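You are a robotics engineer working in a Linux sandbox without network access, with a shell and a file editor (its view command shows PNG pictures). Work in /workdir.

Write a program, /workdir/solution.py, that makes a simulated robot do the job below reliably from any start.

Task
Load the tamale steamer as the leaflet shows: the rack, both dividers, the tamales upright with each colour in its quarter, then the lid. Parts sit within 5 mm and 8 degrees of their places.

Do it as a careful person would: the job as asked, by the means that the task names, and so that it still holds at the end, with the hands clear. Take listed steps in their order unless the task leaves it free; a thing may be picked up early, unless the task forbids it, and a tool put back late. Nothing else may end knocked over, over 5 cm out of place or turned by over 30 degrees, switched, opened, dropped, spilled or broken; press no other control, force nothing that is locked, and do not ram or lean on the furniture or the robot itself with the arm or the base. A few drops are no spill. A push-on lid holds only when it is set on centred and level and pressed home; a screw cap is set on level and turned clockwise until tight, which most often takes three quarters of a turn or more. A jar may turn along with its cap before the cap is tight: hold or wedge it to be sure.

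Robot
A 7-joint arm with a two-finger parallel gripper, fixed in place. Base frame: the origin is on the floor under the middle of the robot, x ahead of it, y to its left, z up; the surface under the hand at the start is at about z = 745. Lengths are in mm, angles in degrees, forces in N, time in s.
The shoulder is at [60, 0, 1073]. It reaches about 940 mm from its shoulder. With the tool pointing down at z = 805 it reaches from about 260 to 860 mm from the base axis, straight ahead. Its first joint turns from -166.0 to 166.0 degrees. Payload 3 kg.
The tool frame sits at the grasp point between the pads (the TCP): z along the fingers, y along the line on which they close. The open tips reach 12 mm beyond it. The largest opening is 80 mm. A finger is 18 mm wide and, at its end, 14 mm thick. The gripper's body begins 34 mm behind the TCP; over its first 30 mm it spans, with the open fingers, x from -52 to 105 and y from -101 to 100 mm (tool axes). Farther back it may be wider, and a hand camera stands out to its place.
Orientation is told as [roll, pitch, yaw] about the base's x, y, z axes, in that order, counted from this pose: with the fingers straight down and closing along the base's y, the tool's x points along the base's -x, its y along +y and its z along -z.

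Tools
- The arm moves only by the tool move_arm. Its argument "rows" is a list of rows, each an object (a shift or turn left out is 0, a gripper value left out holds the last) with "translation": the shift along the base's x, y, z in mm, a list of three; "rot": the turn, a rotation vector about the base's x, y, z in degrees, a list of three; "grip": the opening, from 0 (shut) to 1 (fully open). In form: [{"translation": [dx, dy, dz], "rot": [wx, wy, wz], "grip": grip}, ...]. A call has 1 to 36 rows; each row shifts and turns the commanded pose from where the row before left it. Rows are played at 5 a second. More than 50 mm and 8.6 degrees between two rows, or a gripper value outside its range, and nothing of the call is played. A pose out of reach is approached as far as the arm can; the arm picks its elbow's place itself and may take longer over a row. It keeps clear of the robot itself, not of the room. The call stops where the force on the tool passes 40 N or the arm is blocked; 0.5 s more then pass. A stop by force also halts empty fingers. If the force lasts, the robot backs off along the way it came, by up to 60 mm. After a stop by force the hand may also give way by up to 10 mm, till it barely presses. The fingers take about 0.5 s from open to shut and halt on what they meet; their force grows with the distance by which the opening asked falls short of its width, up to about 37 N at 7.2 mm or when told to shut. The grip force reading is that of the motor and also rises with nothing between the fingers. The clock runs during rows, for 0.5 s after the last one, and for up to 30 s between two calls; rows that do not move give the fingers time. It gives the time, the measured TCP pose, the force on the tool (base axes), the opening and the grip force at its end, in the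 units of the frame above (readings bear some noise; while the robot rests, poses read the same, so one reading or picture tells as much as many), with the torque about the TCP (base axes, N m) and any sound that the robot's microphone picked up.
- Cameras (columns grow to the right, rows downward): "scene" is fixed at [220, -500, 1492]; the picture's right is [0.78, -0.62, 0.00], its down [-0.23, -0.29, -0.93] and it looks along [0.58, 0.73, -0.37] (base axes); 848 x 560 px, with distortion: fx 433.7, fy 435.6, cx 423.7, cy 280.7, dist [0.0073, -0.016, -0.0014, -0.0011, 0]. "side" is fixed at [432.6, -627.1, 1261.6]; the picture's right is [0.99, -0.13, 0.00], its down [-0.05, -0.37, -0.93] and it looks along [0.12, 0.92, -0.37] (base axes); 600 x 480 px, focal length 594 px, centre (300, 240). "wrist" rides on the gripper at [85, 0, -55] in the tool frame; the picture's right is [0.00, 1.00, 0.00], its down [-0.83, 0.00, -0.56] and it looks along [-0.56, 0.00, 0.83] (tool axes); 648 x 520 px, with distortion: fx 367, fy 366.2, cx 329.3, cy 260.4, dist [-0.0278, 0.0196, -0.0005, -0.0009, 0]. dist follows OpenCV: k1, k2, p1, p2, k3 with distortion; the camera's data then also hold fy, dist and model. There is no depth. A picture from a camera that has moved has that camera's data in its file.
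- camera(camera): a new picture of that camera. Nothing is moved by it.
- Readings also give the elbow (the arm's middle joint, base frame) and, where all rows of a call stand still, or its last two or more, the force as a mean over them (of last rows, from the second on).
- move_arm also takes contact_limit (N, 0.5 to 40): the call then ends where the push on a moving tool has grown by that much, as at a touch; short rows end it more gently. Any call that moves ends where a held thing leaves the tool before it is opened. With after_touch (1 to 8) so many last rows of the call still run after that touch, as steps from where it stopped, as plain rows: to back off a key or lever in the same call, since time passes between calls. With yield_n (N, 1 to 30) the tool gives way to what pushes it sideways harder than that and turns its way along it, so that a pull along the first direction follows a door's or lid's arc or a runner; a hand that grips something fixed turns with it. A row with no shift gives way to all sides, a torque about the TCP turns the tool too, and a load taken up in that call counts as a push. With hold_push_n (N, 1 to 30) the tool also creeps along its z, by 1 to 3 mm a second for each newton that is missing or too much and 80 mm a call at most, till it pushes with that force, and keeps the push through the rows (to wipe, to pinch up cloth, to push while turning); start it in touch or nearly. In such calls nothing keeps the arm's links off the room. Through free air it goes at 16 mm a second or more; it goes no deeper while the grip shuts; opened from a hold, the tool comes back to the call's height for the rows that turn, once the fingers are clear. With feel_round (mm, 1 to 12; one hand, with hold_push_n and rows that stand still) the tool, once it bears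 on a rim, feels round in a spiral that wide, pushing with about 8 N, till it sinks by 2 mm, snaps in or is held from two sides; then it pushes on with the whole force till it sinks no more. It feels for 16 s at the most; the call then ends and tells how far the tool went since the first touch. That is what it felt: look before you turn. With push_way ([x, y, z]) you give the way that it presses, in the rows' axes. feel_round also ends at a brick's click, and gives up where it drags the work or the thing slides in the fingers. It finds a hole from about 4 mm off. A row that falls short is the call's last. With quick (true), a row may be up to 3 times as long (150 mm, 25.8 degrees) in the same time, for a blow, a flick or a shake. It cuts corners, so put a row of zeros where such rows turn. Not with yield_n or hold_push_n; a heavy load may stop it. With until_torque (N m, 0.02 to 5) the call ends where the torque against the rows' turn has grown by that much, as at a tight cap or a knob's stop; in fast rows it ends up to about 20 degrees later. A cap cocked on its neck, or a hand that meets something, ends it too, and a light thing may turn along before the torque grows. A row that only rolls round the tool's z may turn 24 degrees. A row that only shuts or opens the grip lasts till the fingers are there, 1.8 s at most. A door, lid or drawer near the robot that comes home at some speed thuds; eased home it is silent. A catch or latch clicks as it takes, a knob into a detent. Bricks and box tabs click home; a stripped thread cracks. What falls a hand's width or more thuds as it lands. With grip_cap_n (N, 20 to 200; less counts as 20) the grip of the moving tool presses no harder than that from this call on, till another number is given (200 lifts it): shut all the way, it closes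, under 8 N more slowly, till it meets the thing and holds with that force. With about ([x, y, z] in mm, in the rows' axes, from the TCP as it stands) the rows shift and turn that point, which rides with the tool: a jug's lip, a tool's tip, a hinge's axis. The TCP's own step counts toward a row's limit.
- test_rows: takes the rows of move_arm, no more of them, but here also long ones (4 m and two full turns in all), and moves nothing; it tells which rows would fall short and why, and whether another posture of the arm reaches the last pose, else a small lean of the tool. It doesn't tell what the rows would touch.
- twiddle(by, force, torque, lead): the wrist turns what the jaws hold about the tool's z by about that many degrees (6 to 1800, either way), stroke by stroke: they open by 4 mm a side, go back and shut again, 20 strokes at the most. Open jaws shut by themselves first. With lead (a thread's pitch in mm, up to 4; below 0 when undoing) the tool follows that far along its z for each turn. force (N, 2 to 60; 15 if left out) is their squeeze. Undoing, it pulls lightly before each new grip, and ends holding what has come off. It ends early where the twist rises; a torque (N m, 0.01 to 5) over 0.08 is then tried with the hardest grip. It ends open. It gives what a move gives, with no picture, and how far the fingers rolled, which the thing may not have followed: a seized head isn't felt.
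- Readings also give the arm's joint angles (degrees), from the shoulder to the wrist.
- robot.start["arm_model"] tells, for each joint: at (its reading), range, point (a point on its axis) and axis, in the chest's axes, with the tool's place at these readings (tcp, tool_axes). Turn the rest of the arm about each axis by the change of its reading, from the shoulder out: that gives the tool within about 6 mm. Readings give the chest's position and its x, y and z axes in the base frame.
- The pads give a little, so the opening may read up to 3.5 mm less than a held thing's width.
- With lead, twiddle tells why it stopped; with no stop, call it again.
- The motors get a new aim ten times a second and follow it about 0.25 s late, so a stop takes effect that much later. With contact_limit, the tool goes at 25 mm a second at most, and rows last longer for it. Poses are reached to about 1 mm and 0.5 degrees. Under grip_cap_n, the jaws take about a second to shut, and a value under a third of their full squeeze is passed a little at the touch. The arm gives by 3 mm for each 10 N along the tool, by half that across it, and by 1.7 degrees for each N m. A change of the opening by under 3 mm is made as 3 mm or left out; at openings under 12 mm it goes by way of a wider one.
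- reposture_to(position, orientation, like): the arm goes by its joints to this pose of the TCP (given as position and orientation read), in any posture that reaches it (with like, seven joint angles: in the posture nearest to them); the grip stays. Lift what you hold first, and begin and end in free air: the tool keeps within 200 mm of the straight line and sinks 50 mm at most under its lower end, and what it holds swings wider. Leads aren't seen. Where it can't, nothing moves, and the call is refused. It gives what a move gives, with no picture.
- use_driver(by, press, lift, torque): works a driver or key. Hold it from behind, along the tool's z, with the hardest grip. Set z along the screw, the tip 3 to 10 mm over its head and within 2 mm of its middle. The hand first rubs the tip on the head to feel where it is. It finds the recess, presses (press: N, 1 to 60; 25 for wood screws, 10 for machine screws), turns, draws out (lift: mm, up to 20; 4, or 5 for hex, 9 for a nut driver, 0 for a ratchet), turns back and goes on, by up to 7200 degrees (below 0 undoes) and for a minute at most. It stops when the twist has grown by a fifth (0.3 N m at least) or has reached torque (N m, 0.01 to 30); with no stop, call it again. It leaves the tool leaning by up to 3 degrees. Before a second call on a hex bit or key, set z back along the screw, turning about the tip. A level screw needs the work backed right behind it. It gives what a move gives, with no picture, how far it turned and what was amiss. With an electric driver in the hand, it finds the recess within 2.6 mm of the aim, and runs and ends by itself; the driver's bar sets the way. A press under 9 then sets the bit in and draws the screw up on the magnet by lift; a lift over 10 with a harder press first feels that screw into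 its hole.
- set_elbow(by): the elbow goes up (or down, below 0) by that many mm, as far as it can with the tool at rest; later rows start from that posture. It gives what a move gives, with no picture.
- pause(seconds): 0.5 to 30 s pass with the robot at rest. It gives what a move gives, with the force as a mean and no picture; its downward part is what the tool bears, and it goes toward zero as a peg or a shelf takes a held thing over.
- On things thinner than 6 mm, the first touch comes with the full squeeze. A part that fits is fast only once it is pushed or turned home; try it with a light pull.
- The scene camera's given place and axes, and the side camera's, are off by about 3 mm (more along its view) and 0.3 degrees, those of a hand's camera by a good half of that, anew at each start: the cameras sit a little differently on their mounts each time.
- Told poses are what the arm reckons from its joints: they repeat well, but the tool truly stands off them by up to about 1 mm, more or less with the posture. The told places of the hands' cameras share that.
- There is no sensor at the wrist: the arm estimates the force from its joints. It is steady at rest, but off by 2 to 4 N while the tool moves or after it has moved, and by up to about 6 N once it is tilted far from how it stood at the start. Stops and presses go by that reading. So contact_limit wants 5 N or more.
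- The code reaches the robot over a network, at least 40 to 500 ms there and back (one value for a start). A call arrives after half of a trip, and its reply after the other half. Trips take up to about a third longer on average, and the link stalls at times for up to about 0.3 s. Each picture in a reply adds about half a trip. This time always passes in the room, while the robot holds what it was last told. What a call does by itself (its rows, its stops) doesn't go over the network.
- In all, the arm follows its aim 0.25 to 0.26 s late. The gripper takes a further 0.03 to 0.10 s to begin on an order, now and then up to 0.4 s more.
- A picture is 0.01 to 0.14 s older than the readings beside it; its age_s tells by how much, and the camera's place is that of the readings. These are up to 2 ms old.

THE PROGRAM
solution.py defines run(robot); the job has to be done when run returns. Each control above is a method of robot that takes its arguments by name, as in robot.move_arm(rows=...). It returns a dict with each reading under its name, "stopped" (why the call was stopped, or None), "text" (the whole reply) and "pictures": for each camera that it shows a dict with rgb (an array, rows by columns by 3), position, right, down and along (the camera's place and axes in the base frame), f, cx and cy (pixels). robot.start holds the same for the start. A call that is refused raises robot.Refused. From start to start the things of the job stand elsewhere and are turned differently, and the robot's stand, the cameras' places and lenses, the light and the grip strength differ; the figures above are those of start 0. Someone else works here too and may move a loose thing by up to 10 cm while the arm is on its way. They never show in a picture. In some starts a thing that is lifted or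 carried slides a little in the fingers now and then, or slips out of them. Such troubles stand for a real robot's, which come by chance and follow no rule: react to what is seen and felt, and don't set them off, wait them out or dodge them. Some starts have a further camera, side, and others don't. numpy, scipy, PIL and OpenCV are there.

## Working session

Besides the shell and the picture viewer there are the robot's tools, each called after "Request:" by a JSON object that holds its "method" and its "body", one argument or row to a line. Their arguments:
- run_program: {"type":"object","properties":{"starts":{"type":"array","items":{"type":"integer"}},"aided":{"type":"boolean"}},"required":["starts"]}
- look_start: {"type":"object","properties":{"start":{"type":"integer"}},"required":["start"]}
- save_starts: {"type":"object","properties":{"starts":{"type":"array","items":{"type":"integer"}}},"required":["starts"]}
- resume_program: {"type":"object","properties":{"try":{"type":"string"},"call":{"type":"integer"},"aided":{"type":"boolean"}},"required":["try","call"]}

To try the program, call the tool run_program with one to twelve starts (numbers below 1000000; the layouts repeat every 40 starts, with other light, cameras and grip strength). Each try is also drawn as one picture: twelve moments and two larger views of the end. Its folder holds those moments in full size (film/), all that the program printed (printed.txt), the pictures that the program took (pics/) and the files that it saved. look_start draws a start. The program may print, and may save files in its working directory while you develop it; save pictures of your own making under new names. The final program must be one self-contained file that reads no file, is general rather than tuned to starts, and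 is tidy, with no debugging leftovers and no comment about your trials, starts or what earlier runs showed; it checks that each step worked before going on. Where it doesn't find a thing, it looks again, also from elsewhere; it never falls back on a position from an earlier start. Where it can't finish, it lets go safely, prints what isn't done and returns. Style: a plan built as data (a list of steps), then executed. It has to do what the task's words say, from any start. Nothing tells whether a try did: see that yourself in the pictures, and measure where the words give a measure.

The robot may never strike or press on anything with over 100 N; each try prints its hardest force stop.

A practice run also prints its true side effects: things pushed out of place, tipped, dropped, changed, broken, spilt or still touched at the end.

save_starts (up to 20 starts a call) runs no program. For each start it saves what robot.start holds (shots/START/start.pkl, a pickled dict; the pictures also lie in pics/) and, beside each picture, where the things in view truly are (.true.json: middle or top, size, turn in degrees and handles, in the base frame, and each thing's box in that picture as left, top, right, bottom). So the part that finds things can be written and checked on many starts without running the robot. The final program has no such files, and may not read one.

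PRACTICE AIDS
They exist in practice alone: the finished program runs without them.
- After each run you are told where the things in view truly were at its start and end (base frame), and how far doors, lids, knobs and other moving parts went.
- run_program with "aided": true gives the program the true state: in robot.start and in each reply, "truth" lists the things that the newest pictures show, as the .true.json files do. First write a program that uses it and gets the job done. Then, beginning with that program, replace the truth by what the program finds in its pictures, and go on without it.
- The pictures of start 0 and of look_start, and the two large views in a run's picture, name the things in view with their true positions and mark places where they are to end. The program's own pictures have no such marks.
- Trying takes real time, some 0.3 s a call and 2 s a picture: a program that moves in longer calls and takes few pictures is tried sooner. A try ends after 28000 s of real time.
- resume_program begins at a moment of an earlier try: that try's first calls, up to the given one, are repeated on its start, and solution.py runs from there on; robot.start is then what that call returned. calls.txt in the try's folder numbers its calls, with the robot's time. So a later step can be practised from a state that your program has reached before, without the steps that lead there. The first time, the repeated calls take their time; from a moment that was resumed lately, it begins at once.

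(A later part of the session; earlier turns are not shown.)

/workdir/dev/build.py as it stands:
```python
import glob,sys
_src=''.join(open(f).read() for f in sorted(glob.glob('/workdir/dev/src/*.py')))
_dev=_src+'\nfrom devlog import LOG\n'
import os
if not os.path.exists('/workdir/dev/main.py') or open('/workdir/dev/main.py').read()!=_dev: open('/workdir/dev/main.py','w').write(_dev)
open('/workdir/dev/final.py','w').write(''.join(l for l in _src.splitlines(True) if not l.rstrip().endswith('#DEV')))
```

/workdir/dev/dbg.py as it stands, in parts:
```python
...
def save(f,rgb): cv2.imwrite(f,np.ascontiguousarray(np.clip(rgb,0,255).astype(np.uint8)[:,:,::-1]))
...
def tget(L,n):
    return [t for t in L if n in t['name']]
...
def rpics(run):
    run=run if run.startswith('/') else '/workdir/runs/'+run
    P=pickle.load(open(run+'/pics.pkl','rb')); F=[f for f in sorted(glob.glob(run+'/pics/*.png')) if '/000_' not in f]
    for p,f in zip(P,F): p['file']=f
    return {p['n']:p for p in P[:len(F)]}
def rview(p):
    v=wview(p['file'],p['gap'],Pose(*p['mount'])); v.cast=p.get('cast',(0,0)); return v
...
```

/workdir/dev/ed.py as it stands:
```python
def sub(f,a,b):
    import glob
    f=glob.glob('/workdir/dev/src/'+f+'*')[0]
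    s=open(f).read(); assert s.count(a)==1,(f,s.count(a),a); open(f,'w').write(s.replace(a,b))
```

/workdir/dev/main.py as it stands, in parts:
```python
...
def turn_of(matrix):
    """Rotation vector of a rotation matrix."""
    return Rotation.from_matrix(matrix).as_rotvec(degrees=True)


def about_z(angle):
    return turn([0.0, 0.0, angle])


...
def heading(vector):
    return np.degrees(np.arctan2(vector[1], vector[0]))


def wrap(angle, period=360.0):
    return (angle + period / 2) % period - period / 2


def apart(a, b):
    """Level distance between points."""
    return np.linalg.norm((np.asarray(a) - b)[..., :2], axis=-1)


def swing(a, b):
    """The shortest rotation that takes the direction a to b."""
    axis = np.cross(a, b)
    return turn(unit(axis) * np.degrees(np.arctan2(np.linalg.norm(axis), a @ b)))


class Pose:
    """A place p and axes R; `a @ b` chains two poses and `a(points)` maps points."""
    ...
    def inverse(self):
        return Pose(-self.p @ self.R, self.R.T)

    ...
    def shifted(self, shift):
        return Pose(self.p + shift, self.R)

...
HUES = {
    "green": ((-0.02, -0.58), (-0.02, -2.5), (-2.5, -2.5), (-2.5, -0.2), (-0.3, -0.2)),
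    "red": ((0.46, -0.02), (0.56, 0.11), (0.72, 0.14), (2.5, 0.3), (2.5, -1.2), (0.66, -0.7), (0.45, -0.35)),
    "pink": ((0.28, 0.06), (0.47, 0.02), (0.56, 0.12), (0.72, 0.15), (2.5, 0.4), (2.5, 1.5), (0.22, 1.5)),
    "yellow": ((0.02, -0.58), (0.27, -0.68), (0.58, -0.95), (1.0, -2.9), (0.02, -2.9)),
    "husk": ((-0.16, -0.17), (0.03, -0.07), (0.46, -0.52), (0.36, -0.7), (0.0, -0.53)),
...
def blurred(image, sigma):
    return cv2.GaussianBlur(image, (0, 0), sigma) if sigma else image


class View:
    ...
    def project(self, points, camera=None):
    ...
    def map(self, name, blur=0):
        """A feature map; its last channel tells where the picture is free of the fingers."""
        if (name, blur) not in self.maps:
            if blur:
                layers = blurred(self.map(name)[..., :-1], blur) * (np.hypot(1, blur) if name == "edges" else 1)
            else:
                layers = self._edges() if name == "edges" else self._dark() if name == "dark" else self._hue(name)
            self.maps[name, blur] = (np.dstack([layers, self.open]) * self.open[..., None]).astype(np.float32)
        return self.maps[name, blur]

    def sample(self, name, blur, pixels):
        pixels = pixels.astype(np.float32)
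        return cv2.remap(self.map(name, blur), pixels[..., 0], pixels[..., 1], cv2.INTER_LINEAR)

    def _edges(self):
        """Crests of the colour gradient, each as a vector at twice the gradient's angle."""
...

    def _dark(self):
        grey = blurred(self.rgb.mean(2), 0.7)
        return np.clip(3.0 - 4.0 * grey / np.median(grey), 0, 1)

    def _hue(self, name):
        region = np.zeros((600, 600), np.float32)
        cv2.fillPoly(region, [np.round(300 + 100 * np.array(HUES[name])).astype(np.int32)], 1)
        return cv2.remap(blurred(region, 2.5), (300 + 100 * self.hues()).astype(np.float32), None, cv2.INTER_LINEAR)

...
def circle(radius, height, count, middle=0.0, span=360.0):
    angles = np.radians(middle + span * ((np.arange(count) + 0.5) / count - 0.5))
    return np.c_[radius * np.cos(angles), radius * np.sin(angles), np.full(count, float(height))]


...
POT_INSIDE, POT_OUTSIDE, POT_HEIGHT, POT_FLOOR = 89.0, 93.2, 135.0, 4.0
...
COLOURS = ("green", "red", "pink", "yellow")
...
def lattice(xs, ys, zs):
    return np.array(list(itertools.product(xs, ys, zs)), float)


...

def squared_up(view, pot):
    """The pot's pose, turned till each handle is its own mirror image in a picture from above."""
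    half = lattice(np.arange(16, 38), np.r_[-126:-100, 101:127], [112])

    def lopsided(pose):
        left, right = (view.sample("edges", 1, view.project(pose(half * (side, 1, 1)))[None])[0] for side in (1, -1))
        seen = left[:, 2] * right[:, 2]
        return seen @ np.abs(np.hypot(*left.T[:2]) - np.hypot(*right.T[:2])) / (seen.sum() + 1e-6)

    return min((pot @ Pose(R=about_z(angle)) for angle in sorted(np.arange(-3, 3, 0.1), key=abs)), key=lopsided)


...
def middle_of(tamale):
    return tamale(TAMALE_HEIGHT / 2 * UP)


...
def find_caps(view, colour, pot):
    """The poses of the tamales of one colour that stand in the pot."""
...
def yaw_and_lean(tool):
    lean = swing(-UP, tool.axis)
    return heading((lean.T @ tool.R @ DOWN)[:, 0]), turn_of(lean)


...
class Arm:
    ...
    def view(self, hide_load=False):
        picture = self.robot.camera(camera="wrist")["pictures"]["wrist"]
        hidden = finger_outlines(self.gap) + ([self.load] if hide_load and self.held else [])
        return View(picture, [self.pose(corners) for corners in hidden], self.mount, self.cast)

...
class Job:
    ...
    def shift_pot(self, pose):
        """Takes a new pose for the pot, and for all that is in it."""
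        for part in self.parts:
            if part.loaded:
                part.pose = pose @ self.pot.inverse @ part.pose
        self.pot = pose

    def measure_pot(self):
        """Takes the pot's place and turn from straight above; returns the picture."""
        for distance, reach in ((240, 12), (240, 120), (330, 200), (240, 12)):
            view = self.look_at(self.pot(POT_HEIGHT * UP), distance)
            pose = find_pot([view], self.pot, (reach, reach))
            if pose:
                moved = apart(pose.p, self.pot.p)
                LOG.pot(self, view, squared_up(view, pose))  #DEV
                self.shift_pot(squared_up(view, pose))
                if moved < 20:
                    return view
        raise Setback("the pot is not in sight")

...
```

Request:
{"method": "run_program", "body": {
  "starts": [0,3,4,13,10,22,12,6],
  "aided": true
}}

```text
start 0: the program ran to its end; ended at 687 s after 322 calls; force stops 0; side effects: none; picture: runs/016_start0/film.png
truly, at the start (base frame, mm): small tamale pot middle [578.0, 298.0, 821.0], turned -46.0 degrees; steamer rack middle [224.0, 553.0, 786.0], turned -149.0 degrees; lower divider middle [397.0, 590.0, 799.0], turned -46.0 degrees; upper divider middle [433.0, 625.0, 799.0], turned -46.0 degrees; frozen green tamale middle [488.0, 441.0, 804.0], turned -46.0 degrees; frozen green tamale middle [703.0, 161.0, 804.0], turned 26.0 degrees; frozen red tamale middle [334.0, 271.0, 795.0], turned 122.0 degrees; frozen red tamale middle [538.0, 533.0, 804.0], turned -134.0 degrees; frozen pink tamale middle [794.0, 244.0, 804.0], turned -45.0 degrees; frozen pink tamale middle [437.0, 391.0, 804.0], turned -46.0 degrees; frozen yellow tamale middle [602.0, 79.0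, 804.0], turned 53.0 degrees; frozen yellow tamale middle [844.0, 217.0, 804.0], turned -42.0 degrees; glass steamer lid middle [806.0, 66.0, 777.0], turned -46.0 degrees; blue board middle [578.0, 298.0, 760.0], turned -46.0 degrees
truly, at the end (base frame, mm): small tamale pot middle [578.0, 298.0, 821.0], turned -46.0 degrees; steamer rack middle [578.0, 300.0, 794.0], turned 135.0 degrees; lower divider middle [578.0, 300.0, 827.0], turned -46.0 degrees; upper divider middle [578.0, 300.0, 827.0], turned -136.0 degrees; frozen green tamale middle [634.0, 275.0, 832.0], turned -22.0 degrees; frozen green tamale middle [634.0, 319.0, 832.0], turned -20.0 degrees; frozen red tamale middle [601.0, 354.0, 832.0], turned 118.0 degrees; frozen red tamale middle [555.0, 354.0, 832.0], turned -90.0 degrees; frozen pink tamale middle [522.0, 276.0, 832.0], turned -25.0 degrees; frozen pink tamale middle [522.0, 321.0, 832.0], turned -49.0 degrees; frozen yellow tamale middle [556.0, 241.0, 832.0], turned 79.0 degrees; frozen yellow tamale middle [599.0, 242.0, 832.0], turned -129.0 degrees; glass steamer lid middle [580.0, 298.0, 905.0], turned -31.0 degrees; blue board middle [578.0, 298.0, 760.0], turned -46.0 degrees; steamer leaflet middle [740.0, 615.0, 878.0], turned -60.0 degrees
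The steamer is loaded.

start 3: the program ran to its end; ended at 319 s after 136 calls; force stops 0; side effects: none; picture: runs/016_start3/film.png
truly, at the start (base frame, mm): small tamale pot middle [499.0, 300.0, 821.0], turned -45.0 degrees; steamer rack middle [158.0, 490.0, 786.0], turned 175.0 degrees; lower divider middle [315.0, 590.0, 799.0], turned -45.0 degrees; upper divider middle [350.0, 626.0, 799.0], turned -45.0 degrees; frozen green tamale middle [431.0, 463.0, 804.0], turned 67.0 degrees; frozen green tamale middle [839.0, 279.0, 764.0], turned 134.0 degrees; frozen red tamale middle [260.0, 295.0, 795.0], turned 159.0 degrees; frozen red tamale middle [461.0, 532.0, 804.0], turned 50.0 degrees; frozen pink tamale middle [561.0, 181.0, 804.0], turned 18.0 degrees; frozen pink tamale middle [356.0, 392.0, 804.0], turned -45.0 degrees; frozen yellow tamale middle [506.0, 112.0, 804.0], turned -77.0 degrees; frozen yellow tamale middle [692.0, 260.0, 804.0], turned -45.0 degrees; glass steamer lid middle [748.0, 71.0, 777.0], turned -134.0 degrees
truly, at the end (base frame, mm): small tamale pot middle [499.0, 300.0, 821.0], turned -45.0 degrees; steamer rack middle [499.0, 300.0, 794.0], turned 135.0 degrees; lower divider middle [499.0, 301.0, 827.0], turned -45.0 degrees; upper divider middle [499.0, 302.0, 827.0], turned -135.0 degrees; frozen green tamale middle [554.0, 278.0, 832.0], turned -15.0 degrees; frozen green tamale middle [828.0, 267.0, 795.0], turned 178.0 degrees; frozen red tamale middle [260.0, 295.0, 795.0], turned 159.0 degrees; frozen red tamale middle [461.0, 532.0, 804.0], turned 50.0 degrees; frozen pink tamale middle [561.0, 181.0, 804.0], turned 18.0 degrees; frozen pink tamale middle [356.0, 392.0,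 804.0], turned -45.0 degrees; frozen yellow tamale middle [506.0, 112.0, 804.0], turned -77.0 degrees; frozen yellow tamale middle [692.0, 260.0, 804.0], turned -45.0 degrees; glass steamer lid middle [748.0, 71.0, 777.0], turned -134.0 degrees; teal t-shirt middle [1017.0, 10.0, 781.0], its own corners (two of the hem, then the upper outer ends) [[1076.0, -43.0, 750.0], [1019.0, 2.0, 750.0], [1052.0, 114.0, 750.0], [1001.0, -83.0, 750.0]], the middle of its top edge [974.0, 86.0, 754.0], 21% lying open; washing tray middle [1026.0, 14.0, 775.0], turned 45.0 degrees; blue board middle [499.0, 300.0, 760.0], turned -45.0 degrees
stand the second green tamale in: the green tamale slipped out of the fingers
stand the second green tamale in: the arm did not get where it should (out of reach)
stand the second green tamale in: the arm did not get where it should (out of reach)
stand the second green tamale in: the arm did not get where it should (out of reach)
stand the second green tamale in: the arm did not get where it should (out of reach)
stand the second green tamale in: the arm did not get where it should (out of reach)
Not done: stand the second green tamale in; stand the first red tamale in; stand the second red tamale in; stand the first pink tamale in; stand the second pink tamale in; stand the first yellow tamale in; stand the second yellow tamale in; check all the tamales; put the lid on

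start 4: the program ran to its end; ended at 738 s after 350 calls; force stops 0; side effects: none; picture: runs/016_start4/film.png
truly, at the start (base frame, mm): small tamale pot middle [605.0, 336.0, 821.0], turned -45.0 degrees; steamer rack middle [285.0, 539.0, 790.0], turned -78.0 degrees; lower divider middle [421.0, 626.0, 799.0], turned -45.0 degrees; upper divider middle [456.0, 661.0, 799.0], turned -45.0 degrees; frozen green tamale middle [598.0, 538.0, 804.0], turned 114.0 degrees; frozen green tamale middle [707.0, 168.0, 804.0], turned -164.0 degrees; frozen red tamale middle [398.0, 261.0, 795.0], turned -59.0 degrees; frozen red tamale middle [576.0, 700.0, 795.0], turned 48.0 degrees; frozen pink tamale middle [697.0, 54.0, 804.0], turned -9.0 degrees; frozen pink tamale middle [463.0, 427.0, 804.0], turned -45.0 degrees; frozen yellow tamale middle [644.0, 122.0, 804.0], turned 122.0 degrees; frozen yellow tamale middle [815.0, 317.0, 804.0], turned -145.0 degrees; glass steamer lid middle [834.0, 106.0, 777.0], turned -45.0 degrees
truly, at the end (base frame, mm): small tamale pot middle [605.0, 336.0, 821.0], turned -45.0 degrees; steamer rack middle [607.0, 338.0, 794.0], turned -135.0 degrees; lower divider middle [608.0, 338.0, 827.0], turned -46.0 degrees; upper divider middle [608.0, 338.0, 827.0], turned -135.0 degrees; frozen green tamale middle [659.0, 357.0, 832.0], turned 9.0 degrees; frozen green tamale middle [660.0, 313.0, 832.0], turned -154.0 degrees; frozen red tamale middle [627.0, 391.0, 832.0], turned -170.0 degrees; frozen red tamale middle [584.0, 392.0, 832.0], turned -30.0 degrees; frozen pink tamale middle [549.0, 313.0, 832.0], turned -135.0 degrees; frozen pink tamale middle [548.0, 358.0, 832.0], turned -54.0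 degrees; frozen yellow tamale middle [584.0, 279.0, 832.0], turned 31.0 degrees; frozen yellow tamale middle [629.0, 279.0, 832.0], turned 172.0 degrees; glass steamer lid middle [606.0, 336.0, 905.0], turned -29.0 degrees; blue board middle [605.0, 336.0, 760.0], turned -45.0 degrees; steamer leaflet middle [884.0, 562.0, 878.0], turned -56.0 degrees
stand the second yellow tamale in: the yellow tamale does not sit in its place
stand the second yellow tamale in: the yellow tamale cannot be reached
stand the second yellow tamale in: the yellow tamale cannot be reached
The steamer is loaded.

start 13: the program ran to its end; ended at 744 s after 349 calls; force stops 0; side effects: none; picture: runs/016_start13/film.png
truly, at the start (base frame, mm): small tamale pot middle [463.0, 407.0, 821.0], turned -45.0 degrees; steamer rack middle [94.0, 589.0, 786.0], turned 23.0 degrees; lower divider middle [279.0, 697.0, 799.0], turned -45.0 degrees; upper divider middle [315.0, 732.0, 799.0], turned -45.0 degrees; frozen green tamale middle [425.0, 616.0, 804.0], turned 60.0 degrees; frozen green tamale middle [577.0, 286.0, 804.0], turned -36.0 degrees; frozen red tamale middle [164.0, 445.0, 795.0], turned 107.0 degrees; frozen red tamale middle [438.0, 746.0, 795.0], turned -171.0 degrees; frozen pink tamale middle [763.0, 301.0, 804.0], turned -63.0 degrees; frozen pink tamale middle [321.0, 498.0, 804.0], turned -45.0 degrees; frozen yellow tamale middle [503.0, 214.0, 804.0], turned -45.0 degrees; frozen yellow tamale middle [618.0, 359.0, 804.0], turned 45.0 degrees; glass steamer lid middle [622.0, 98.0, 777.0], turned -61.0 degrees
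truly, at the end (base frame, mm): small tamale pot middle [463.0, 407.0, 821.0], turned -45.0 degrees; steamer rack middle [461.0, 407.0, 794.0], turned -45.0 degrees; lower divider middle [461.0, 407.0, 827.0], turned -45.0 degrees; upper divider middle [461.0, 407.0, 827.0], turned -135.0 degrees; frozen green tamale middle [518.0, 427.0, 832.0], turned 45.0 degrees; frozen green tamale middle [523.0, 385.0, 832.0], turned 7.0 degrees; frozen red tamale middle [486.0, 461.0, 832.0], turned 116.0 degrees; frozen red tamale middle [445.0, 462.0, 832.0], turned -94.0 degrees; frozen pink tamale middle [406.0, 385.0, 832.0], turned -51.0 degrees; frozen pink tamale middle [407.0, 428.0, 832.0], turned -54.0 degrees; frozen yellow tamale middle [442.0, 350.0, 832.0], turned -7.0 degrees; frozen yellow tamale middle [485.0, 349.0, 832.0], turned 44.0 degrees; glass steamer lid middle [465.0, 406.0, 905.0], turned -16.0 degrees; blue board middle [463.0, 407.0, 760.0], turned -45.0 degrees; steamer leaflet middle [749.0, 586.0, 878.0], turned -57.0 degrees
stand the second red tamale in: the red tamale does not sit in its place
The steamer is loaded.

start 10: the program ran to its end; ended at 512 s after 233 calls; force stops 0; side effects: none; picture: runs/016_start10/film.png
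truly, at the start (base frame, mm): small tamale pot middle [605.0, 406.0, 821.0], turned -45.0 degrees; steamer rack middle [281.0, 545.0, 786.0], turned -118.0 degrees; lower divider middle [421.0, 696.0, 799.0], turned -45.0 degrees; upper divider middle [456.0, 732.0, 799.0], turned -45.0 degrees; frozen green tamale middle [504.0, 574.0, 804.0], turned -3.0 degrees; frozen green tamale middle [624.0, 241.0, 804.0], turned 41.0 degrees; frozen red tamale middle [398.0, 346.0, 795.0], turned 129.0 degrees; frozen red tamale middle [439.0, 606.0, 804.0], turned -13.0 degrees; frozen pink tamale middle [747.0, 315.0, 804.0], turned -45.0 degrees; frozen pink tamale middle [449.0, 507.0, 804.0], turned 55.0 degrees; frozen yellow tamale middle [660.0, 191.0, 804.0], turned -65.0 degrees; frozen yellow tamale middle [910.0, 305.0, 804.0], turned 173.0 degrees; glass steamer lid middle [817.0, 137.0, 777.0], turned -129.0 degrees
truly, at the end (base frame, mm): small tamale pot middle [605.0, 406.0, 821.0], turned -45.0 degrees; steamer rack middle [603.0, 406.0, 794.0], turned -135.0 degrees; lower divider middle [436.0, 720.0, 808.0], turned -45.0 degrees; upper divider middle [459.0, 734.0, 799.0], turned -45.0 degrees; frozen green tamale middle [504.0, 574.0, 804.0], turned -3.0 degrees; frozen green tamale middle [624.0, 241.0, 804.0], turned 41.0 degrees; frozen red tamale middle [398.0, 346.0, 795.0], turned 129.0 degrees; frozen red tamale middle [439.0, 606.0, 804.0], turned -13.0 degrees; frozen pink tamale middle [747.0, 315.0, 804.0], turned -45.0 degrees; frozen pink tamale middle [449.0, 507.0, 804.0], turned 55.0 degrees; frozen yellow tamale middle [660.0, 191.0, 804.0], turned -65.0 degrees; frozen yellow tamale middle [910.0, 305.0, 804.0], turned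 173.0 degrees; glass steamer lid middle [817.0, 137.0, 777.0], turned -129.0 degrees; steamer leaflet middle [797.0, 645.0, 878.0], turned -37.0 degrees; blue board middle [605.0, 406.0, 760.0], turned -45.0 degrees
put the lower divider in: the lower divider slipped out of the fingers
put the lower divider in: the lower divider slipped out of the fingers
put the lower divider in: the fingers missed the lower divider
put the lower divider in: the lower divider was not found in its place
put the lower divider in: the lower divider was not found in its place
put the lower divider in: the lower divider was not found in its place
Not done: put the lower divider in; put the upper divider in; stand the first green tamale in; stand the second green tamale in; stand the first red tamale in; stand the second red tamale in; stand the first pink tamale in; stand the second pink tamale in; stand the first yellow tamale in; stand the second yellow tamale in; check all the tamales; put the lid on

start 22: the program ran to its end; ended at 673 s after 332 calls; force stops 0; side effects: none; picture: runs/016_start22/film.png
truly, at the start (base frame, mm): small tamale pot middle [569.0, 371.0, 821.0], turned -45.0 degrees; steamer rack middle [262.0, 627.0, 786.0], turned -39.0 degrees; lower divider middle [386.0, 661.0, 799.0], turned -45.0 degrees; upper divider middle [421.0, 696.0, 799.0], turned -45.0 degrees; frozen green tamale middle [480.0, 537.0, 804.0], turned -53.0 degrees; frozen green tamale middle [645.0, 175.0, 804.0], turned 106.0 degrees; frozen red tamale middle [240.0, 390.0, 764.0], turned -47.0 degrees; frozen red tamale middle [561.0, 546.0, 804.0], turned -123.0 degrees; frozen pink tamale middle [697.0, 298.0, 804.0], turned 172.0 degrees; frozen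 pink tamale middle [427.0, 462.0, 804.0], turned -45.0 degrees; frozen yellow tamale middle [561.0, 66.0, 764.0], turned -45.0 degrees; frozen yellow tamale middle [785.0, 324.0, 804.0], turned -77.0 degrees; glass steamer lid middle [799.0, 141.0, 777.0], turned -45.0 degrees
truly, at the end (base frame, mm): small tamale pot middle [569.0, 370.0, 821.0], turned -45.0 degrees; steamer rack middle [570.0, 368.0, 794.0], turned -45.0 degrees; lower divider middle [570.0, 368.0, 827.0], turned -45.0 degrees; upper divider middle [570.0, 369.0, 827.0], turned -135.0 degrees; frozen green tamale middle [624.0, 392.0, 832.0], turned -82.0 degrees; frozen green tamale middle [625.0, 346.0, 832.0], turned -170.0 degrees; frozen red tamale middle [549.0, 425.0, 832.0], turned -79.0 degrees; frozen red tamale middle [591.0, 426.0, 832.0], turned -173.0 degrees; frozen pink tamale middle [512.0, 348.0, 832.0], turned -146.0 degrees; frozen pink tamale middle [513.0, 394.0, 832.0], turned -48.0 degrees; frozen yellow tamale middle [591.0, 314.0, 832.0], turned -40.0 degrees; frozen yellow tamale middle [547.0, 314.0, 832.0], turned -74.0 degrees; glass steamer lid middle [571.0, 368.0, 905.0], turned -31.0 degrees; blue board middle [569.0, 371.0, 760.0], turned -45.0 degrees; steamer leaflet middle [726.0, 632.0, 878.0], turned -47.0 degrees
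The steamer is loaded.

start 12: the program ran to its end; ended at 788 s after 422 calls; force stops 0; side effects: none; picture: runs/016_start12/film.png
truly, at the start (base frame, mm): small tamale pot middle [516.0, 290.0, 821.0], turned -46.0 degrees; steamer rack middle [257.0, 528.0, 790.0], turned 69.0 degrees; lower divider middle [386.0, 590.0, 799.0], turned -45.0 degrees; upper divider middle [421.0, 626.0, 799.0], turned -45.0 degrees; frozen green tamale middle [589.0, 633.0, 795.0], turned -23.0 degrees; frozen green tamale middle [685.0, 141.0, 804.0], turned -148.0 degrees; frozen red tamale middle [342.0, 371.0, 804.0], turned -148.0 degrees; frozen red tamale middle [465.0, 491.0, 804.0], turned -172.0 degrees; frozen pink tamale middle [853.0, 209.0, 804.0], turned 24.0 degrees; frozen pink tamale middle [427.0, 392.0, 804.0], turned -45.0 degrees; frozen yellow tamale middle [595.0, 152.0, 804.0], turned -166.0 degrees; frozen yellow tamale middle [735.0, 207.0, 804.0], turned -35.0 degrees; glass steamer lid middle [799.0, 71.0, 777.0], turned -45.0 degrees; blue board middle [569.0, 300.0, 760.0], turned -45.0 degrees
truly, at the end (base frame, mm): small tamale pot middle [516.0, 290.0, 821.0], turned -46.0 degrees; steamer rack middle [517.0, 290.0, 794.0], turned 44.0 degrees; lower divider middle [517.0, 291.0, 827.0], turned -46.0 degrees; upper divider middle [518.0, 291.0, 827.0], turned -135.0 degrees; frozen green tamale middle [571.0, 311.0, 832.0], turned -22.0 degrees; frozen green tamale middle [569.0, 268.0, 832.0], turned 166.0 degrees; frozen red tamale middle [540.0, 344.0, 832.0], turned -94.0 degrees; frozen red tamale middle [496.0, 345.0, 832.0], turned -82.0 degrees; frozen pink tamale middle [459.0, 269.0, 832.0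], turned 32.0 degrees; frozen pink tamale middle [462.0, 311.0, 832.0], turned -25.0 degrees; frozen yellow tamale middle [492.0, 233.0, 832.0], turned 152.0 degrees; frozen yellow tamale middle [538.0, 233.0, 832.0], turned 79.0 degrees; glass steamer lid middle [516.0, 289.0, 905.0], turned -31.0 degrees; blue board middle [569.0, 300.0, 760.0], turned -45.0 degrees; steamer leaflet middle [874.0, 463.0, 878.0], turned -36.0 degrees
stand the first pink tamale in: the pink tamale was not found in its place
stand the first pink tamale in: the pink tamale was not found in its place
The steamer is loaded.

start 6: the program ran to its end; ended at 725 s after 326 calls; force stops 0; side effects: none; picture: runs/016_start6/film.png
truly, at the start (base frame, mm): small tamale pot middle [534.0, 336.0, 821.0], turned -45.0 degrees; steamer rack middle [230.0, 554.0, 790.0], turned 168.0 degrees; lower divider middle [350.0, 626.0, 799.0], turned -45.0 degrees; upper divider middle [386.0, 661.0, 799.0], turned -45.0 degrees; frozen green tamale middle [443.0, 478.0, 804.0], turned -45.0 degrees; frozen green tamale middle [720.0, 322.0, 804.0], turned 127.0 degrees; frozen red tamale middle [286.0, 323.0, 795.0], turned 15.0 degrees; frozen red tamale middle [503.0, 694.0, 795.0], turned -3.0 degrees; frozen pink tamale middle [660.0, 270.0, 804.0], turned 34.0 degrees; frozen pink tamale middle [406.0, 410.0, 804.0], turned 162.0 degrees; frozen yellow tamale middle [547.0, 136.0, 804.0], turned 124.0 degrees; frozen yellow tamale middle [636.0, 42.0, 804.0], turned -67.0 degrees; glass steamer lid middle [764.0, 106.0, 777.0], turned -45.0 degrees; blue board middle [534.0, 336.0, 760.0], turned -45.0 degrees
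truly, at the end (base frame, mm): small tamale pot middle [534.0, 335.0, 821.0], turned -46.0 degrees; steamer rack middle [534.0, 334.0, 794.0], turned 134.0 degrees; lower divider middle [533.0, 333.0, 827.0], turned -45.0 degrees; upper divider middle [534.0, 333.0, 827.0], turned -135.0 degrees; frozen green tamale middle [589.0, 313.0, 832.0], turned -66.0 degrees; frozen green tamale middle [590.0, 356.0, 832.0], turned 126.0 degrees; frozen red tamale middle [558.0, 390.0, 832.0], turned 35.0 degrees; frozen red tamale middle [513.0, 390.0, 832.0], turned 59.0 degrees; frozen pink tamale middle [477.0, 313.0, 832.0], turned 79.0 degrees; frozen pink tamale middle [479.0, 356.0, 832.0], turned -147.0 degrees; frozen yellow tamale middle [510.0, 278.0, 832.0], turned 163.0 degrees; frozen yellow tamale middle [555.0, 279.0, 832.0], turned 68.0 degrees; glass steamer lid middle [534.0, 335.0, 905.0], turned -16.0 degrees; blue board middle [534.0, 336.0, 760.0], turned -45.0 degrees; steamer leaflet middle [793.0, 565.0, 878.0], turned -45.0 degrees
stand the first yellow tamale in: the yellow tamale does not sit in its place
The steamer is loaded.
```

```bash
cd /workdir; ls runs/016_start4 runs/016_start4/film | head -30; cat > dev/score.py <<'EOF'
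from dbg import *
np.set_printoptions(precision=1)
def score(T):
    pot=[t for t in T if 'pot' in t['name']][0]; h=heading(pot['centre'])-90
    P=Pose(pot['centre'],about_z(wrap(pot['yaw']-h,180)+h)); out=[]; w=0
    Q={'green':(1,1),'red':(-1,1),'pink':(-1,-1),'yellow':(1,-1)}
    for t in T:
        l=P.inverse(t['centre']); n=t['name'].split()
        if 'tamale' in n and 'pot' not in n: e=min(np.linalg.norm(l-(*np.multiply(Q[n[1]],s),11)) for s in ((55,24),(24,55))); k=n[1][0]
        elif 'rack' in n: e=np.linalg.norm(l-(0,0,-27)); k='Rk'
        elif 'divider' in n: e=np.linalg.norm(l-(0,0,6)); k=n[0][0].upper()+'d'
        elif 'lid' in n: e=np.linalg.norm(l-(0,0,84)); k='Lid'
        else: continue
        out.append(f"{k} {e:.1f}"+(f"/t{t['tilt']}" if t.get('tilt') else '')); w=max(w,e)
    return f'worst {w:.1f} n={len(out)} | '+' '.join(out)
if __name__=='__main__':
  for run in sorted(glob.glob('/workdir/runs/'+sys.argv[1]+'*')):
    P=rpics(run); T=[p['truth'] for p in P.values() if p['truth'] and any('pot' in t['name'] for t in p['truth'])][-1]
    print(run[14:],score(T))
EOF
cd dev; python3 score.py 016; for s in 4 13 6; do echo == $s; grep -v -e '  mv' -e world ../runs/016_start$s/log.txt | grep -B7 -A6 "does not sit" | cut -c1-190; done
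```

```text
runs/016_start4:
calls.txt
film
film.png
log.txt
pics
pics.pkl
printed.txt
solution.py

runs/016_start4/film:
00_0s.png
01_40s.png
02_68s.png
03_100s.png
04_137s.png
05_176s.png
06_243s.png
07_312s.png
08_389s.png
09_485s.png
10_601s.png
11_738s.png
016_start0 worst 2.1 n=12 | Rk 2.0 Ld 2.0 Ud 2.0 g 0.5 g 0.2 r 0.5 r 2.1 p 1.1 p 0.5 y 1.8 y 0.2 Lid 2.0
016_start10 worst 365.6 n=12 | Rk 2.0 Ld 357.1/t40 Ud 360.1/t6 g 216.2 g 150.4 r 221.5 r 205.7 p 211.4 p 130.6 y 164.9 y 288.0 Lid 365.6
016_start12 worst 2.6 n=12 | Rk 1.0 Ld 1.4 Ud 2.2 g 1.2 g 2.6 r 1.8 r 1.6 p 0.8 p 2.4 y 1.9 y 1.3 Lid 1.0
016_start13 worst 4.1 n=12 | Rk 2.0 Ld 2.0 Ud 2.0 g 2.1 g 4.1 r 2.2 r 4.0 p 1.1 p 0.9 y 1.5 y 2.1 Lid 2.2
016_start22 worst 2.8 n=12 | Rk 2.2 Ld 2.2 Ud 1.4 g 0.9 g 2.1 r 2.1 r 0.2 p 1.1 p 2.1 y 0.2 y 0.2 Lid 2.8
016_start3 worst 361.7 n=12 | Rk 0.0 Ld 1.0 Ud 2.0 g 0.9 g 292.2/t90 r 228.5 r 179.1 p 155.2 p 115.3 y 135.9 y 174.1 Lid 361.7
016_start4 worst 3.6 n=12 | Rk 2.8 Ld 3.6 Ud 3.6 g 2.1 g 1.4 r 0.9 r 0.9 p 1.1 p 1.1 y 1.5 y 2.4 Lid 1.0
016_start6 worst 2.2 n=12 | Rk 1.0 Ld 2.2/t2 Ud 2.0 g 1.0 g 0.2 r 1.2 r 1.2 p 1.3 p 1.9 y 1.9 y 0.2 Lid 0.0
== 4
[266] hover yellow tamale [425.1 443.2 804. ] yaw 0.0 tilt 0.0 | true [ 2.1 -0.8  0. ] dyaw 35.0 tilt 0 moved [-1.  -0.6  0. ]
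[272] seat -18.00 1.30 room 1.92 twist 106.00
[274] held yellow tamale [626.5 280.3 960.1] yaw -62.9 tilt 1.4 | true [ 0.5  0.3 -1.9] dyaw 35.1 tilt 2 slid [-1.9 -0.7  1.5] [ 0.  -0.8  0. ]
[274] pot [606.  335.2 821.5] yaw -45.0 tilt 0.0 | true [ 1.  -0.8  0.5] dyaw 0.0 tilt 0 moved [-0.3 -0.1  0. ] q 0.48
[275] seat -18.00 1.30 room 2.12 twist 105.41
[283] pot [606.4 335.1 821.5] yaw -44.9 tilt 0.0 | true [ 1.4 -0.9  0.5] dyaw 0.1 tilt 0 moved [ 0.4 -0.1  0. ] q 0.50
[283] check yellow tamale [631.3 277.6 832.5] yaw 0.0 tilt 0.0 | true [ 2.3 -1.4  0.5] dyaw 8.0 tilt 0 inpot [ 58.2 -23.2  28.5] 44.9
[283] SETBACK the yellow tamale does not sit in its place
[287] pot [606.4 335.2 821.5] yaw -44.9 tilt 0.0 | true [ 1.4 -0.8  0.5] dyaw 0.1 tilt 0 moved [0.  0.1 0. ] q 0.50
[287] check yellow tamale [631.6 277.8 832.5] yaw 0.0 tilt 0.0 | true [ 2.6 -1.2  0.5] dyaw 8.0 tilt 0 inpot [ 58.3 -22.8  28.5] 44.9
[290] pot [606.4 335.1 821.5] yaw -45.0 tilt 0.0 | true [ 1.4 -0.9  0.5] dyaw 0.0 tilt 0 moved [-0.1 -0.1  0. ] q 0.49
[290] SETBACK the yellow tamale cannot be reached
[294] pot [606.4 335.3 821.5] yaw -45.0 tilt 0.0 | true [ 1.4 -0.7  0.5] dyaw 0.0 tilt 0 moved [0.  0.2 0. ] q 0.49
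[294] check yellow tamale [631.3 277.8 832.5] yaw 0.0 tilt 0.0 | true [ 2.3 -1.2  0.5] dyaw 8.0 tilt 0 inpot [ 58.3 -23.1  28.5] 45.0
== 13
[179] hover red tamale [166.1 564.2 804. ] yaw 0.0 tilt 0.0 | true [-1.9  1.2  0. ] dyaw -29.0 tilt 0 moved [-0.9 -2.   0. ]
[185] seat 102.00 0.00 room 3.93 twist 81.23
[187] held red tamale [438.9 464.6 958.8] yaw 56.9 tilt 0.7 | true [-2.1  1.6 -2.2] dyaw -29.1 tilt 0 slid [-1.4  0.1  2.7] [-0.1 -0.6  0. ]
[187] pot [463.1 408.6 821.5] yaw -45.2 tilt 0.0 | true [0.1 1.6 0.5] dyaw -0.2 tilt 0 moved [0.5 0.6 0. ] q 0.49
[188] seat 102.00 0.00 room 4.63 twist 81.13
[196] pot [461.2 406.9 821.5] yaw -45.0 tilt 0.0 | true [-1.8 -0.1  0.5] dyaw -0.0 tilt 0 moved [-1.8 -1.8  0. ] q 0.42
[196] check red tamale [443.1 463.3 832.5] yaw 0.0 tilt 0.0 | true [-1.9  1.3  0.5] dyaw 4.0 tilt 0 inpot [-52.7  27.1  28.5] -45.0
[196] SETBACK the red tamale does not sit in its place
[200] pot [461.6 407.  821.5] yaw -45.0 tilt 0.0 | true [-1.4 -0.   0.5] dyaw -0.0 tilt 0 moved [0.4 0.1 0. ] q 0.43
[200] check red tamale [443.  463.3 832.5] yaw 0.0 tilt 0.0 | true [-2.   1.3  0.5] dyaw 4.0 tilt 0 inpot [-53.   26.6  28.5] -45.0
[200] == stand the first pink tamale in
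[201] grip pink tamale load 1.43 [ 0.  0. 99.] 473.12 -62.44
[203] hover pink tamale [318.7 499.5 804. ] yaw 0.0 tilt 0.0 | true [-2.3  1.5  0. ] dyaw -45.0 tilt 0 moved [-0.9  2.1  0. ]
[209] seat 36.00 0.00 room 5.05 twist -60.15
== 6
[239] hover yellow tamale [548.1 133.2 804. ] yaw 0.0 tilt 0.0 | true [ 1.1 -2.8  0. ] dyaw -34.0 tilt 0 moved [-0.8 -1.   0. ]
[245] seat 84.00 0.00 room 4.07 twist 52.65
[247] held yellow tamale [512.8 277.5 960.6] yaw 39.0 tilt 0.8 | true [ 0.8 -1.5 -0.4] dyaw -34.0 tilt 1 slid [ 0.2  0.4 -0.3] [-0.1 -0.9 -0. ]
[247] pot [534.7 333.9 821.5] yaw -44.9 tilt 0.0 | true [ 0.7 -2.1  0.5] dyaw 0.1 tilt 0 moved [-0.4  0.3  0. ] q 0.61
[248] seat 84.00 0.00 room 4.07 twist 52.26
[256] pot [535.1 333.9 821.5] yaw -44.9 tilt 0.0 | true [ 1.1 -2.1  0.5] dyaw 0.1 tilt 0 moved [0.4 0.  0. ] q 0.73
[256] check yellow tamale [510.4 276.5 832.5] yaw 0.0 tilt 0.0 | true [ 0.4 -2.5  0.5] dyaw 16.0 tilt 0 inpot [ 23.  -58.1  28.5] 44.9
[256] SETBACK the yellow tamale does not sit in its place
[260] pot [535.  333.5 821.5] yaw -44.9 tilt 0.0 | true [ 1.  -2.5  0.5] dyaw 0.1 tilt 0 moved [-0.1 -0.4  0. ] q 0.72
[260] check yellow tamale [511.3 275.7 832.5] yaw 0.0 tilt 0.0 | true [ 1.3 -3.3  0.5] dyaw 16.0 tilt 0 inpot [ 24.  -57.7  28.5] 44.9
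[260] == stand the second yellow tamale in
[261] grip yellow tamale load 1.14 [ 0.  0. 99.] 491.51 -3.97
[263] hover yellow tamale [636.8  39.4 804. ] yaw 0.0 tilt 0.0 | true [ 0.8 -2.6  0. ] dyaw -23.0 tilt 0 moved [-1.2 -0.7  0. ]
[269] seat 174.00 1.30 room 2.41 twist 100.12
```

```bash
cd /workdir/dev; cat > t1.py <<'EOF'
from dbg import *
ims=[]
for run,n in [('016_start13',196),('016_start13',187),('016_start4',283),('016_start4',274),('016_start6',256),('016_start0',None),('016_start22',None),('016_start12',None)]:
    P=rpics(run)
    if n is None: n=[k for k,p in P.items() if any(f['tag']=='pot' for f in p.get('fits',[])) and not p['held']][-3]
    p=P[n]; v=rview(p); pot=Pose(*[f for f in p['fits'] if f['tag']=='pot'][0]['pose'])
    A,R=np.meshgrid(np.radians(np.arange(0,360,0.25)),np.arange(81,101,0.16))
    uv=v.project(pot(np.dstack([R*np.cos(A),R*np.sin(A),R*0+135]))).astype(np.float32)
    im=cv2.remap(v.rgb,uv[...,0],uv[...,1],cv2.INTER_CUBIC)
    for r in (89,93.2): im[int((r-81)/.16),::12]=(0,255,0)
    cv2.putText(im,f'{run} {n} {p["held"]}',(5,14),0,0.5,(255,255,0),1); ims.append(im)
save('m1.png',np.vstack(ims))
EOF
python3 t1.py
```

```text
(no output)
```

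View /workdir/dev/m1.png

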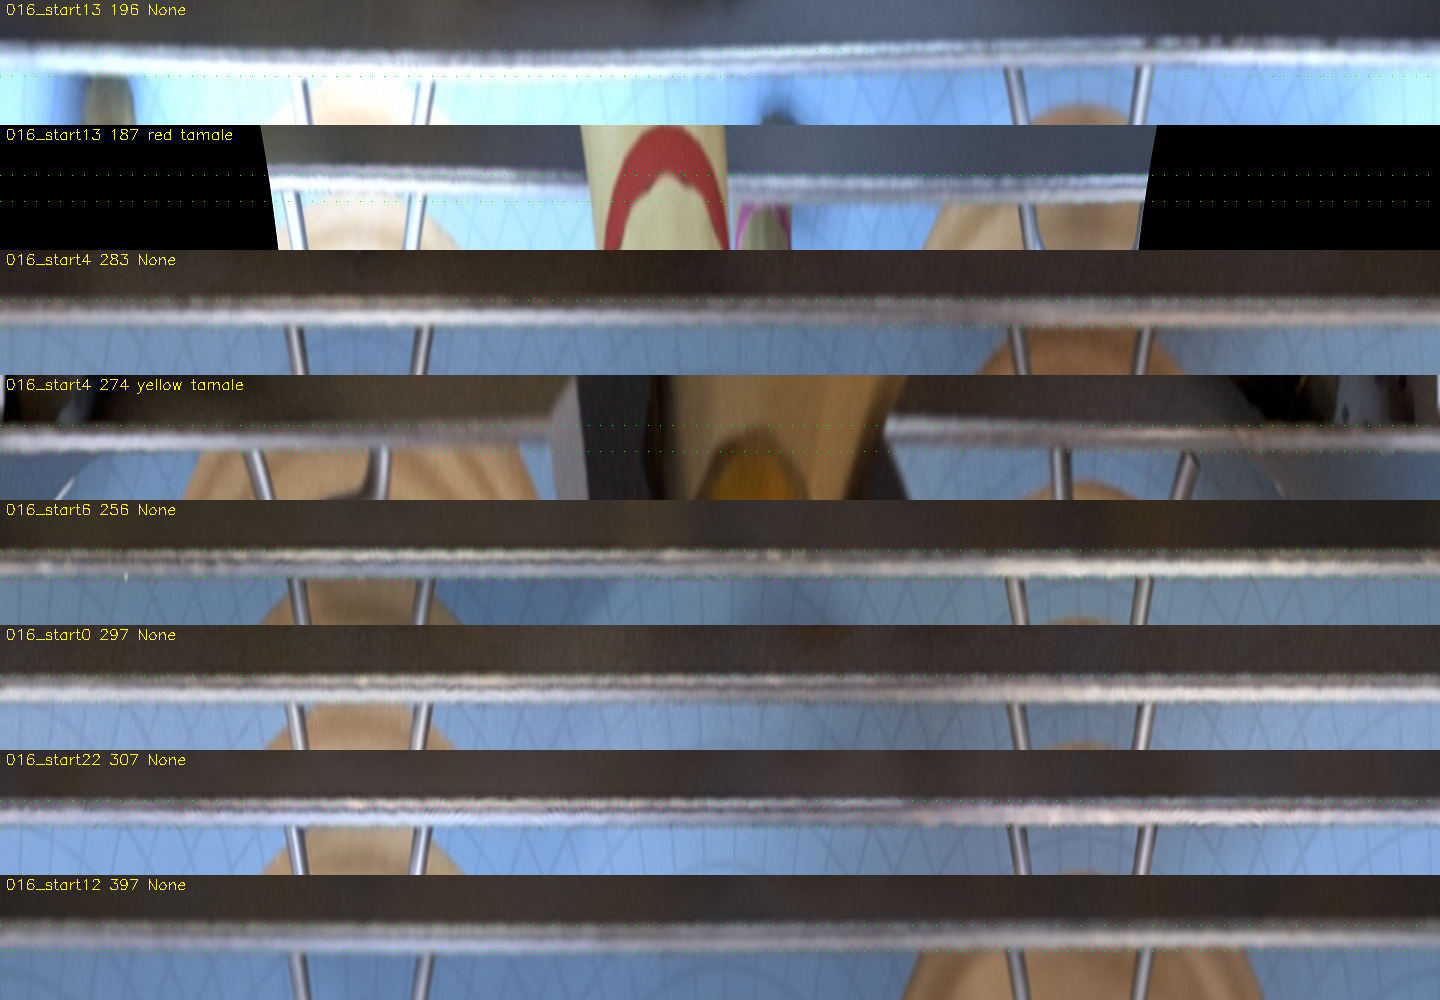

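```bash
cd /workdir/dev; cat > t1.py <<'EOF'
from dbg import *
from scipy.optimize import minimize
rings=np.array([circle(r,POT_HEIGHT,120) for r in np.arange(86,96.1,0.5)])
def centred(view,pot,mode=0):
    L=np.dstack([np.log(blurred(view.rgb,0.6)+20),view.open]).astype(np.float32)
    pts=pot(rings)
    def sharp(s):
        u=view.project(pts+s).astype(np.float32); v=cv2.remap(L,u[...,0],u[...,1],cv2.INTER_LINEAR)
        d=np.diff(v[...,:3].mean(2),axis=0)*v[...,3].min(0)
        if mode: d=d/(np.linalg.norm(d,axis=0)+0.05)
        return (d.sum(1)**2).sum()
    best=np.zeros(3)
    for step in (1,0.5,0.25,0.12):
        best=max(best+step*lattice(*[(-1,0,1)]*2,[0]),key=sharp)
    return pot.shifted(best)
for run in ['016_start13','016_start4','016_start6','016_start0','016_start22','016_start12']:
    P=rpics(run); top=[]; held=[]; raw=[]
    for n,p in P.items():
        F=[f for f in p.get('fits',[]) if f['tag']=='pot' and f['pose']]
        if not F: continue
        v=rview(p); pot=Pose(*F[0]['pose']); t=tget(p['truth'],'pot')[0]
        E=np.array([(x.p-t['centre'])[:2] for x in (pot,centred(v,pot),centred(v,pot,1))])
        if not p['held']:
            ref=[]
            for c in COLOURS:
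                for q in find_caps(v,c,pot):
                    ref.append(min([(q.p-x['centre'])[:2] for x in tget(p['truth'],c)],key=np.linalg.norm))
            if len(ref)>=4: top.append(E-np.mean(ref,0)); raw.append(np.mean(ref,0))
        elif 'tamale' in p['held']:
            q=middle_of(Pose(*p['fits'][0]['pose'])); held.append(E-min([(q-x['centre'])[:2] for x in tget(p['truth'],'frozen')],key=np.linalg.norm))
    print(run,'common',np.mean(raw,0))
    for k,x in (('top ',top),('held',held)): print('  ',k,len(x),'mean',*np.mean(x,0),'sd',np.sqrt((np.std(x,0)**2).sum(1)))
EOF
python3 t1.py
```

```text
016_start13 common [-1.45  1.52]
   top  17 mean [ 0.83 -0.87] [ 0.   -0.51] [ 0.01 -0.49] sd [0.63 0.17 0.18]
   held 9 mean [ 0.57 -0.69] [ 0.38 -0.89] [ 0.44 -0.91] sd [1.4  1.28 1.29]
016_start4 common [ 1.75 -1.05]
   top  19 mean [-0.36  0.35] [-0.38  0.25] [-0.37  0.24] sd [0.33 0.28 0.29]
   held 8 mean [ 0.01 -1.06] [ 0.2 -1. ] [ 0.08 -1.03] sd [0.96 1.23 1.28]
016_start6 common [ 0.87 -1.83]
   top  15 mean [ 0.01 -0.48] [-0.06 -0.49] [-0.03 -0.5 ] sd [0.17 0.17 0.19]
   held 8 mean [ 0.32 -0.44] [ 0.35 -0.36] [ 0.37 -0.36] sd [0.7  0.66 0.66]
016_start0 common [-0.17  1.88]
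   top  14 mean [0.13 0.03] [0.13 0.05] [0.13 0.04] sd [0.21 0.22 0.22]
   held 8 mean [ 0.33 -0.06] [ 0.27 -0.14] [ 0.27 -0.17] sd [0.59 0.67 0.67]
016_start22 common [ 0.23 -2.21]
   top  14 mean [-0.18  0.1 ] [-0.14  0.2 ] [-0.12  0.2 ] sd [0.21 0.24 0.25]
   held 8 mean [ 0.37 -0.8 ] [ 0.51 -0.79] [ 0.5  -0.85] sd [1.13 1.14 1.19]
016_start12 common [0.75 1.69]
   top  14 mean [ 0.11 -0.8 ] [ 0.12 -0.49] [ 0.13 -0.49] sd [0.25 0.26 0.26]
   held 8 mean [ 0.26 -0.9 ] [ 0.17 -0.83] [ 0.17 -0.83] sd [1.12 0.81 0.83]
```

```bash
cd /workdir/dev; python3 - <<'EOF'
from ed import sub
sub('20','''                layers = self._edges() if name == "edges" else self._dark() if name == "dark" else self._hue(name)
''','''                layers = self._hue(name) if name in HUES else getattr(self, "_" + name)()
''')
sub('20','''    def _dark(self):''','''    def _light(self):
        return np.log(blurred(self.rgb, 0.6) + 20).mean(2)

    def _dark(self):''')
sub('35','''def squared_up(''','''def centred_on_rim(view, pot):
    """The pot's pose, shifted till its rim looks the same all the way round."""
    rings = pot([circle(radius, POT_HEIGHT, 120) for radius in np.arange(86, 96.1, 0.5)])

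    def crispness(shift):
        light, seen = np.moveaxis(view.sample("light", 0, view.project(rings + shift)), 2, 0)
        return ((np.diff(light, axis=0) @ (seen.min(0) > 0.99)) ** 2).sum()

    shift = np.zeros(3)
    for step in (1, 0.5, 0.25, 0.12):
        shift = max(shift + step * lattice((0, 1, -1), (0, 1, -1), [0]), key=crispness)
    return pot.shifted(shift)


def squared_up(''')
sub('60','''                LOG.pot(self, view, squared_up(view, pose))  #DEV
                self.shift_pot(squared_up(view, pose))
''','''                pose = squared_up(view, centred_on_rim(view, pose))
                LOG.pot(self, view, pose)  #DEV
                self.shift_pot(pose)
''')
EOF
cat > t2.py <<'EOF'
from dbg import *
np.set_printoptions(precision=1)
ALL=[]
for run in sys.argv[1:]:
    P=rpics(run); ns=sorted(P); rows=[]
    for n,n2 in zip(ns,ns[1:]):
        p=P[n]; F=[f for f in p.get('fits',[]) if f['tag']=='pot' and f['pose']]
        F2=[f for f in P[n2].get('fits',[]) if f['tag']=='check' and f['pose']]
        if not(F and F2 and p['held'] and 'tamale' in p['held']): continue
        v=rview(p); tool=Pose(*p['tool']); R=about_z(yaw_and_lean(tool)[0])
        used=Pose(*F[0]['pose']); pot=centred_on_rim(v,used); tp=tget(p['truth'],'pot')[0]
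        q=Pose(*p['fits'][0]['pose']); g=Pose(*p['fits'][0]['guess']); t=min(tget(p['truth'],'frozen'),key=lambda x:apart(x['centre'],q.p))
        v2=rview(P[n2]); pot2=centred_on_rim(v2,Pose(*[f for f in P[n2]['fits'] if f['tag']=='pot'][0]['pose']))
        loc=pot2.inverse(F2[0]['pose'][0]); a=np.abs(loc[:2]); ideal=np.sign(loc[:2])*((55,24) if a[0]>a[1] else (24,55))
        err=pot2.R@np.r_[loc[:2]-ideal,0]
        rows.append(np.r_[((middle_of(q)-t['centre']-(pot.p-tp['centre'])*(1,1,0))@R), (middle_of(q)-middle_of(g))@R,((used.p-pot2.p)@R)[:2],((pot.p-pot2.p)@R)[:2],(err@R)[:2],turn_of(swing(g.axis,q.axis))@R[:,:2]])
    rows=np.array(rows); ALL+=list(rows)
    print(run[4:],'fit-true',rows.mean(0)[:3],rows.std(0)[:3],'fit-guess',rows.mean(0)[3:6],rows.std(0)[3:6],'pot-top',rows.mean(0)[8:10],rows.std(0)[8:10],'final',rows.mean(0)[10:12],rows.std(0)[10:12],'turn',rows.mean(0)[12:])
A=np.array(ALL); np.save('/tmp/A.npy',A)
for k in (0,1):
    X=np.c_[A[:,3+k],A[:,6+k],A[:,13-k],np.ones(len(A))]; c=np.linalg.lstsq(X,A[:,10+k],rcond=None)[0]; print('final ~ (fit-guess, used-top, turn, 1)',np.round(c,2),'rms',np.sqrt((A[:,10+k]**2).mean()),'->',(A[:,10+k]-X@c).std())
EOF
python3 t2.py 016_start13 016_start4 016_start6 016_start0 016_start22 016_start12
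```

```text
start13 fit-true [ 1.4  0.2 -2.3] [0.7 0.3 0.6] fit-guess [ 1.4  0.5 -2.3] [0.4 0.5 0.6] pot-top [-0.5 -0.2] [0.7 0.4] final [-1.7 -1.1] [0.7 1.2] turn [-0.5 -0.4]
start4 fit-true [ 1.4 -0.2 -1.2] [0.5 0.5 0.6] fit-guess [ 2.1 -0.7 -1.4] [1.  0.5 0.7] pot-top [-0.1  0.1] [0.3 0.2] final [-1.2 -0.4] [1.1 1.1] turn [-0.2 -0.1]
start6 fit-true [ 0.4  0.1 -0.5] [0.5 0.5 0.6] fit-guess [ 0.3  0.1 -0.3] [0.8 1.  0.8] pot-top [ 0.1 -0.4] [0.4 0.4] final [-0.6  0.2] [0.9 1.2] turn [ 0.4 -0.4]
start0 fit-true [ 0.1  0.  -0.1] [0.6 0.5 0.4] fit-guess [ 0.2  0.6 -0.9] [1.4 0.7 1.5] pot-top [-0.3  0.1] [0.5 0.3] final [-0.3 -0.2] [1.5 0.8] turn [-0.5  0. ]
start22 fit-true [ 1.1  0.  -1.2] [0.8 0.5 0.3] fit-guess [ 0.6 -0.3 -0.9] [1.  1.2 0.5] pot-top [-0.5 -0.2] [0.4 0.5] final [-1.2  0.4] [0.9 1. ] turn [-0.3 -0.3]
start12 fit-true [ 0.9  0.2 -1.9] [0.6 0.5 0.5] fit-guess [ 0.6 -0.2 -1.9] [0.9 1.1 0.7] pot-top [-0.3  0. ] [0.5 0.3] final [-1.2  0.1] [0.8 0.9] turn [-0.1 -0.2]
final ~ (fit-guess, used-top, turn, 1) [-0.2  0.3  0.8 -0.7] rms 1.5397990774884829 -> 0.9790476831580966
final ~ (fit-guess, used-top, turn, 1) [0.2 1.2 0.3 0. ] rms 1.1818640279615258 -> 0.9973724638374083
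```

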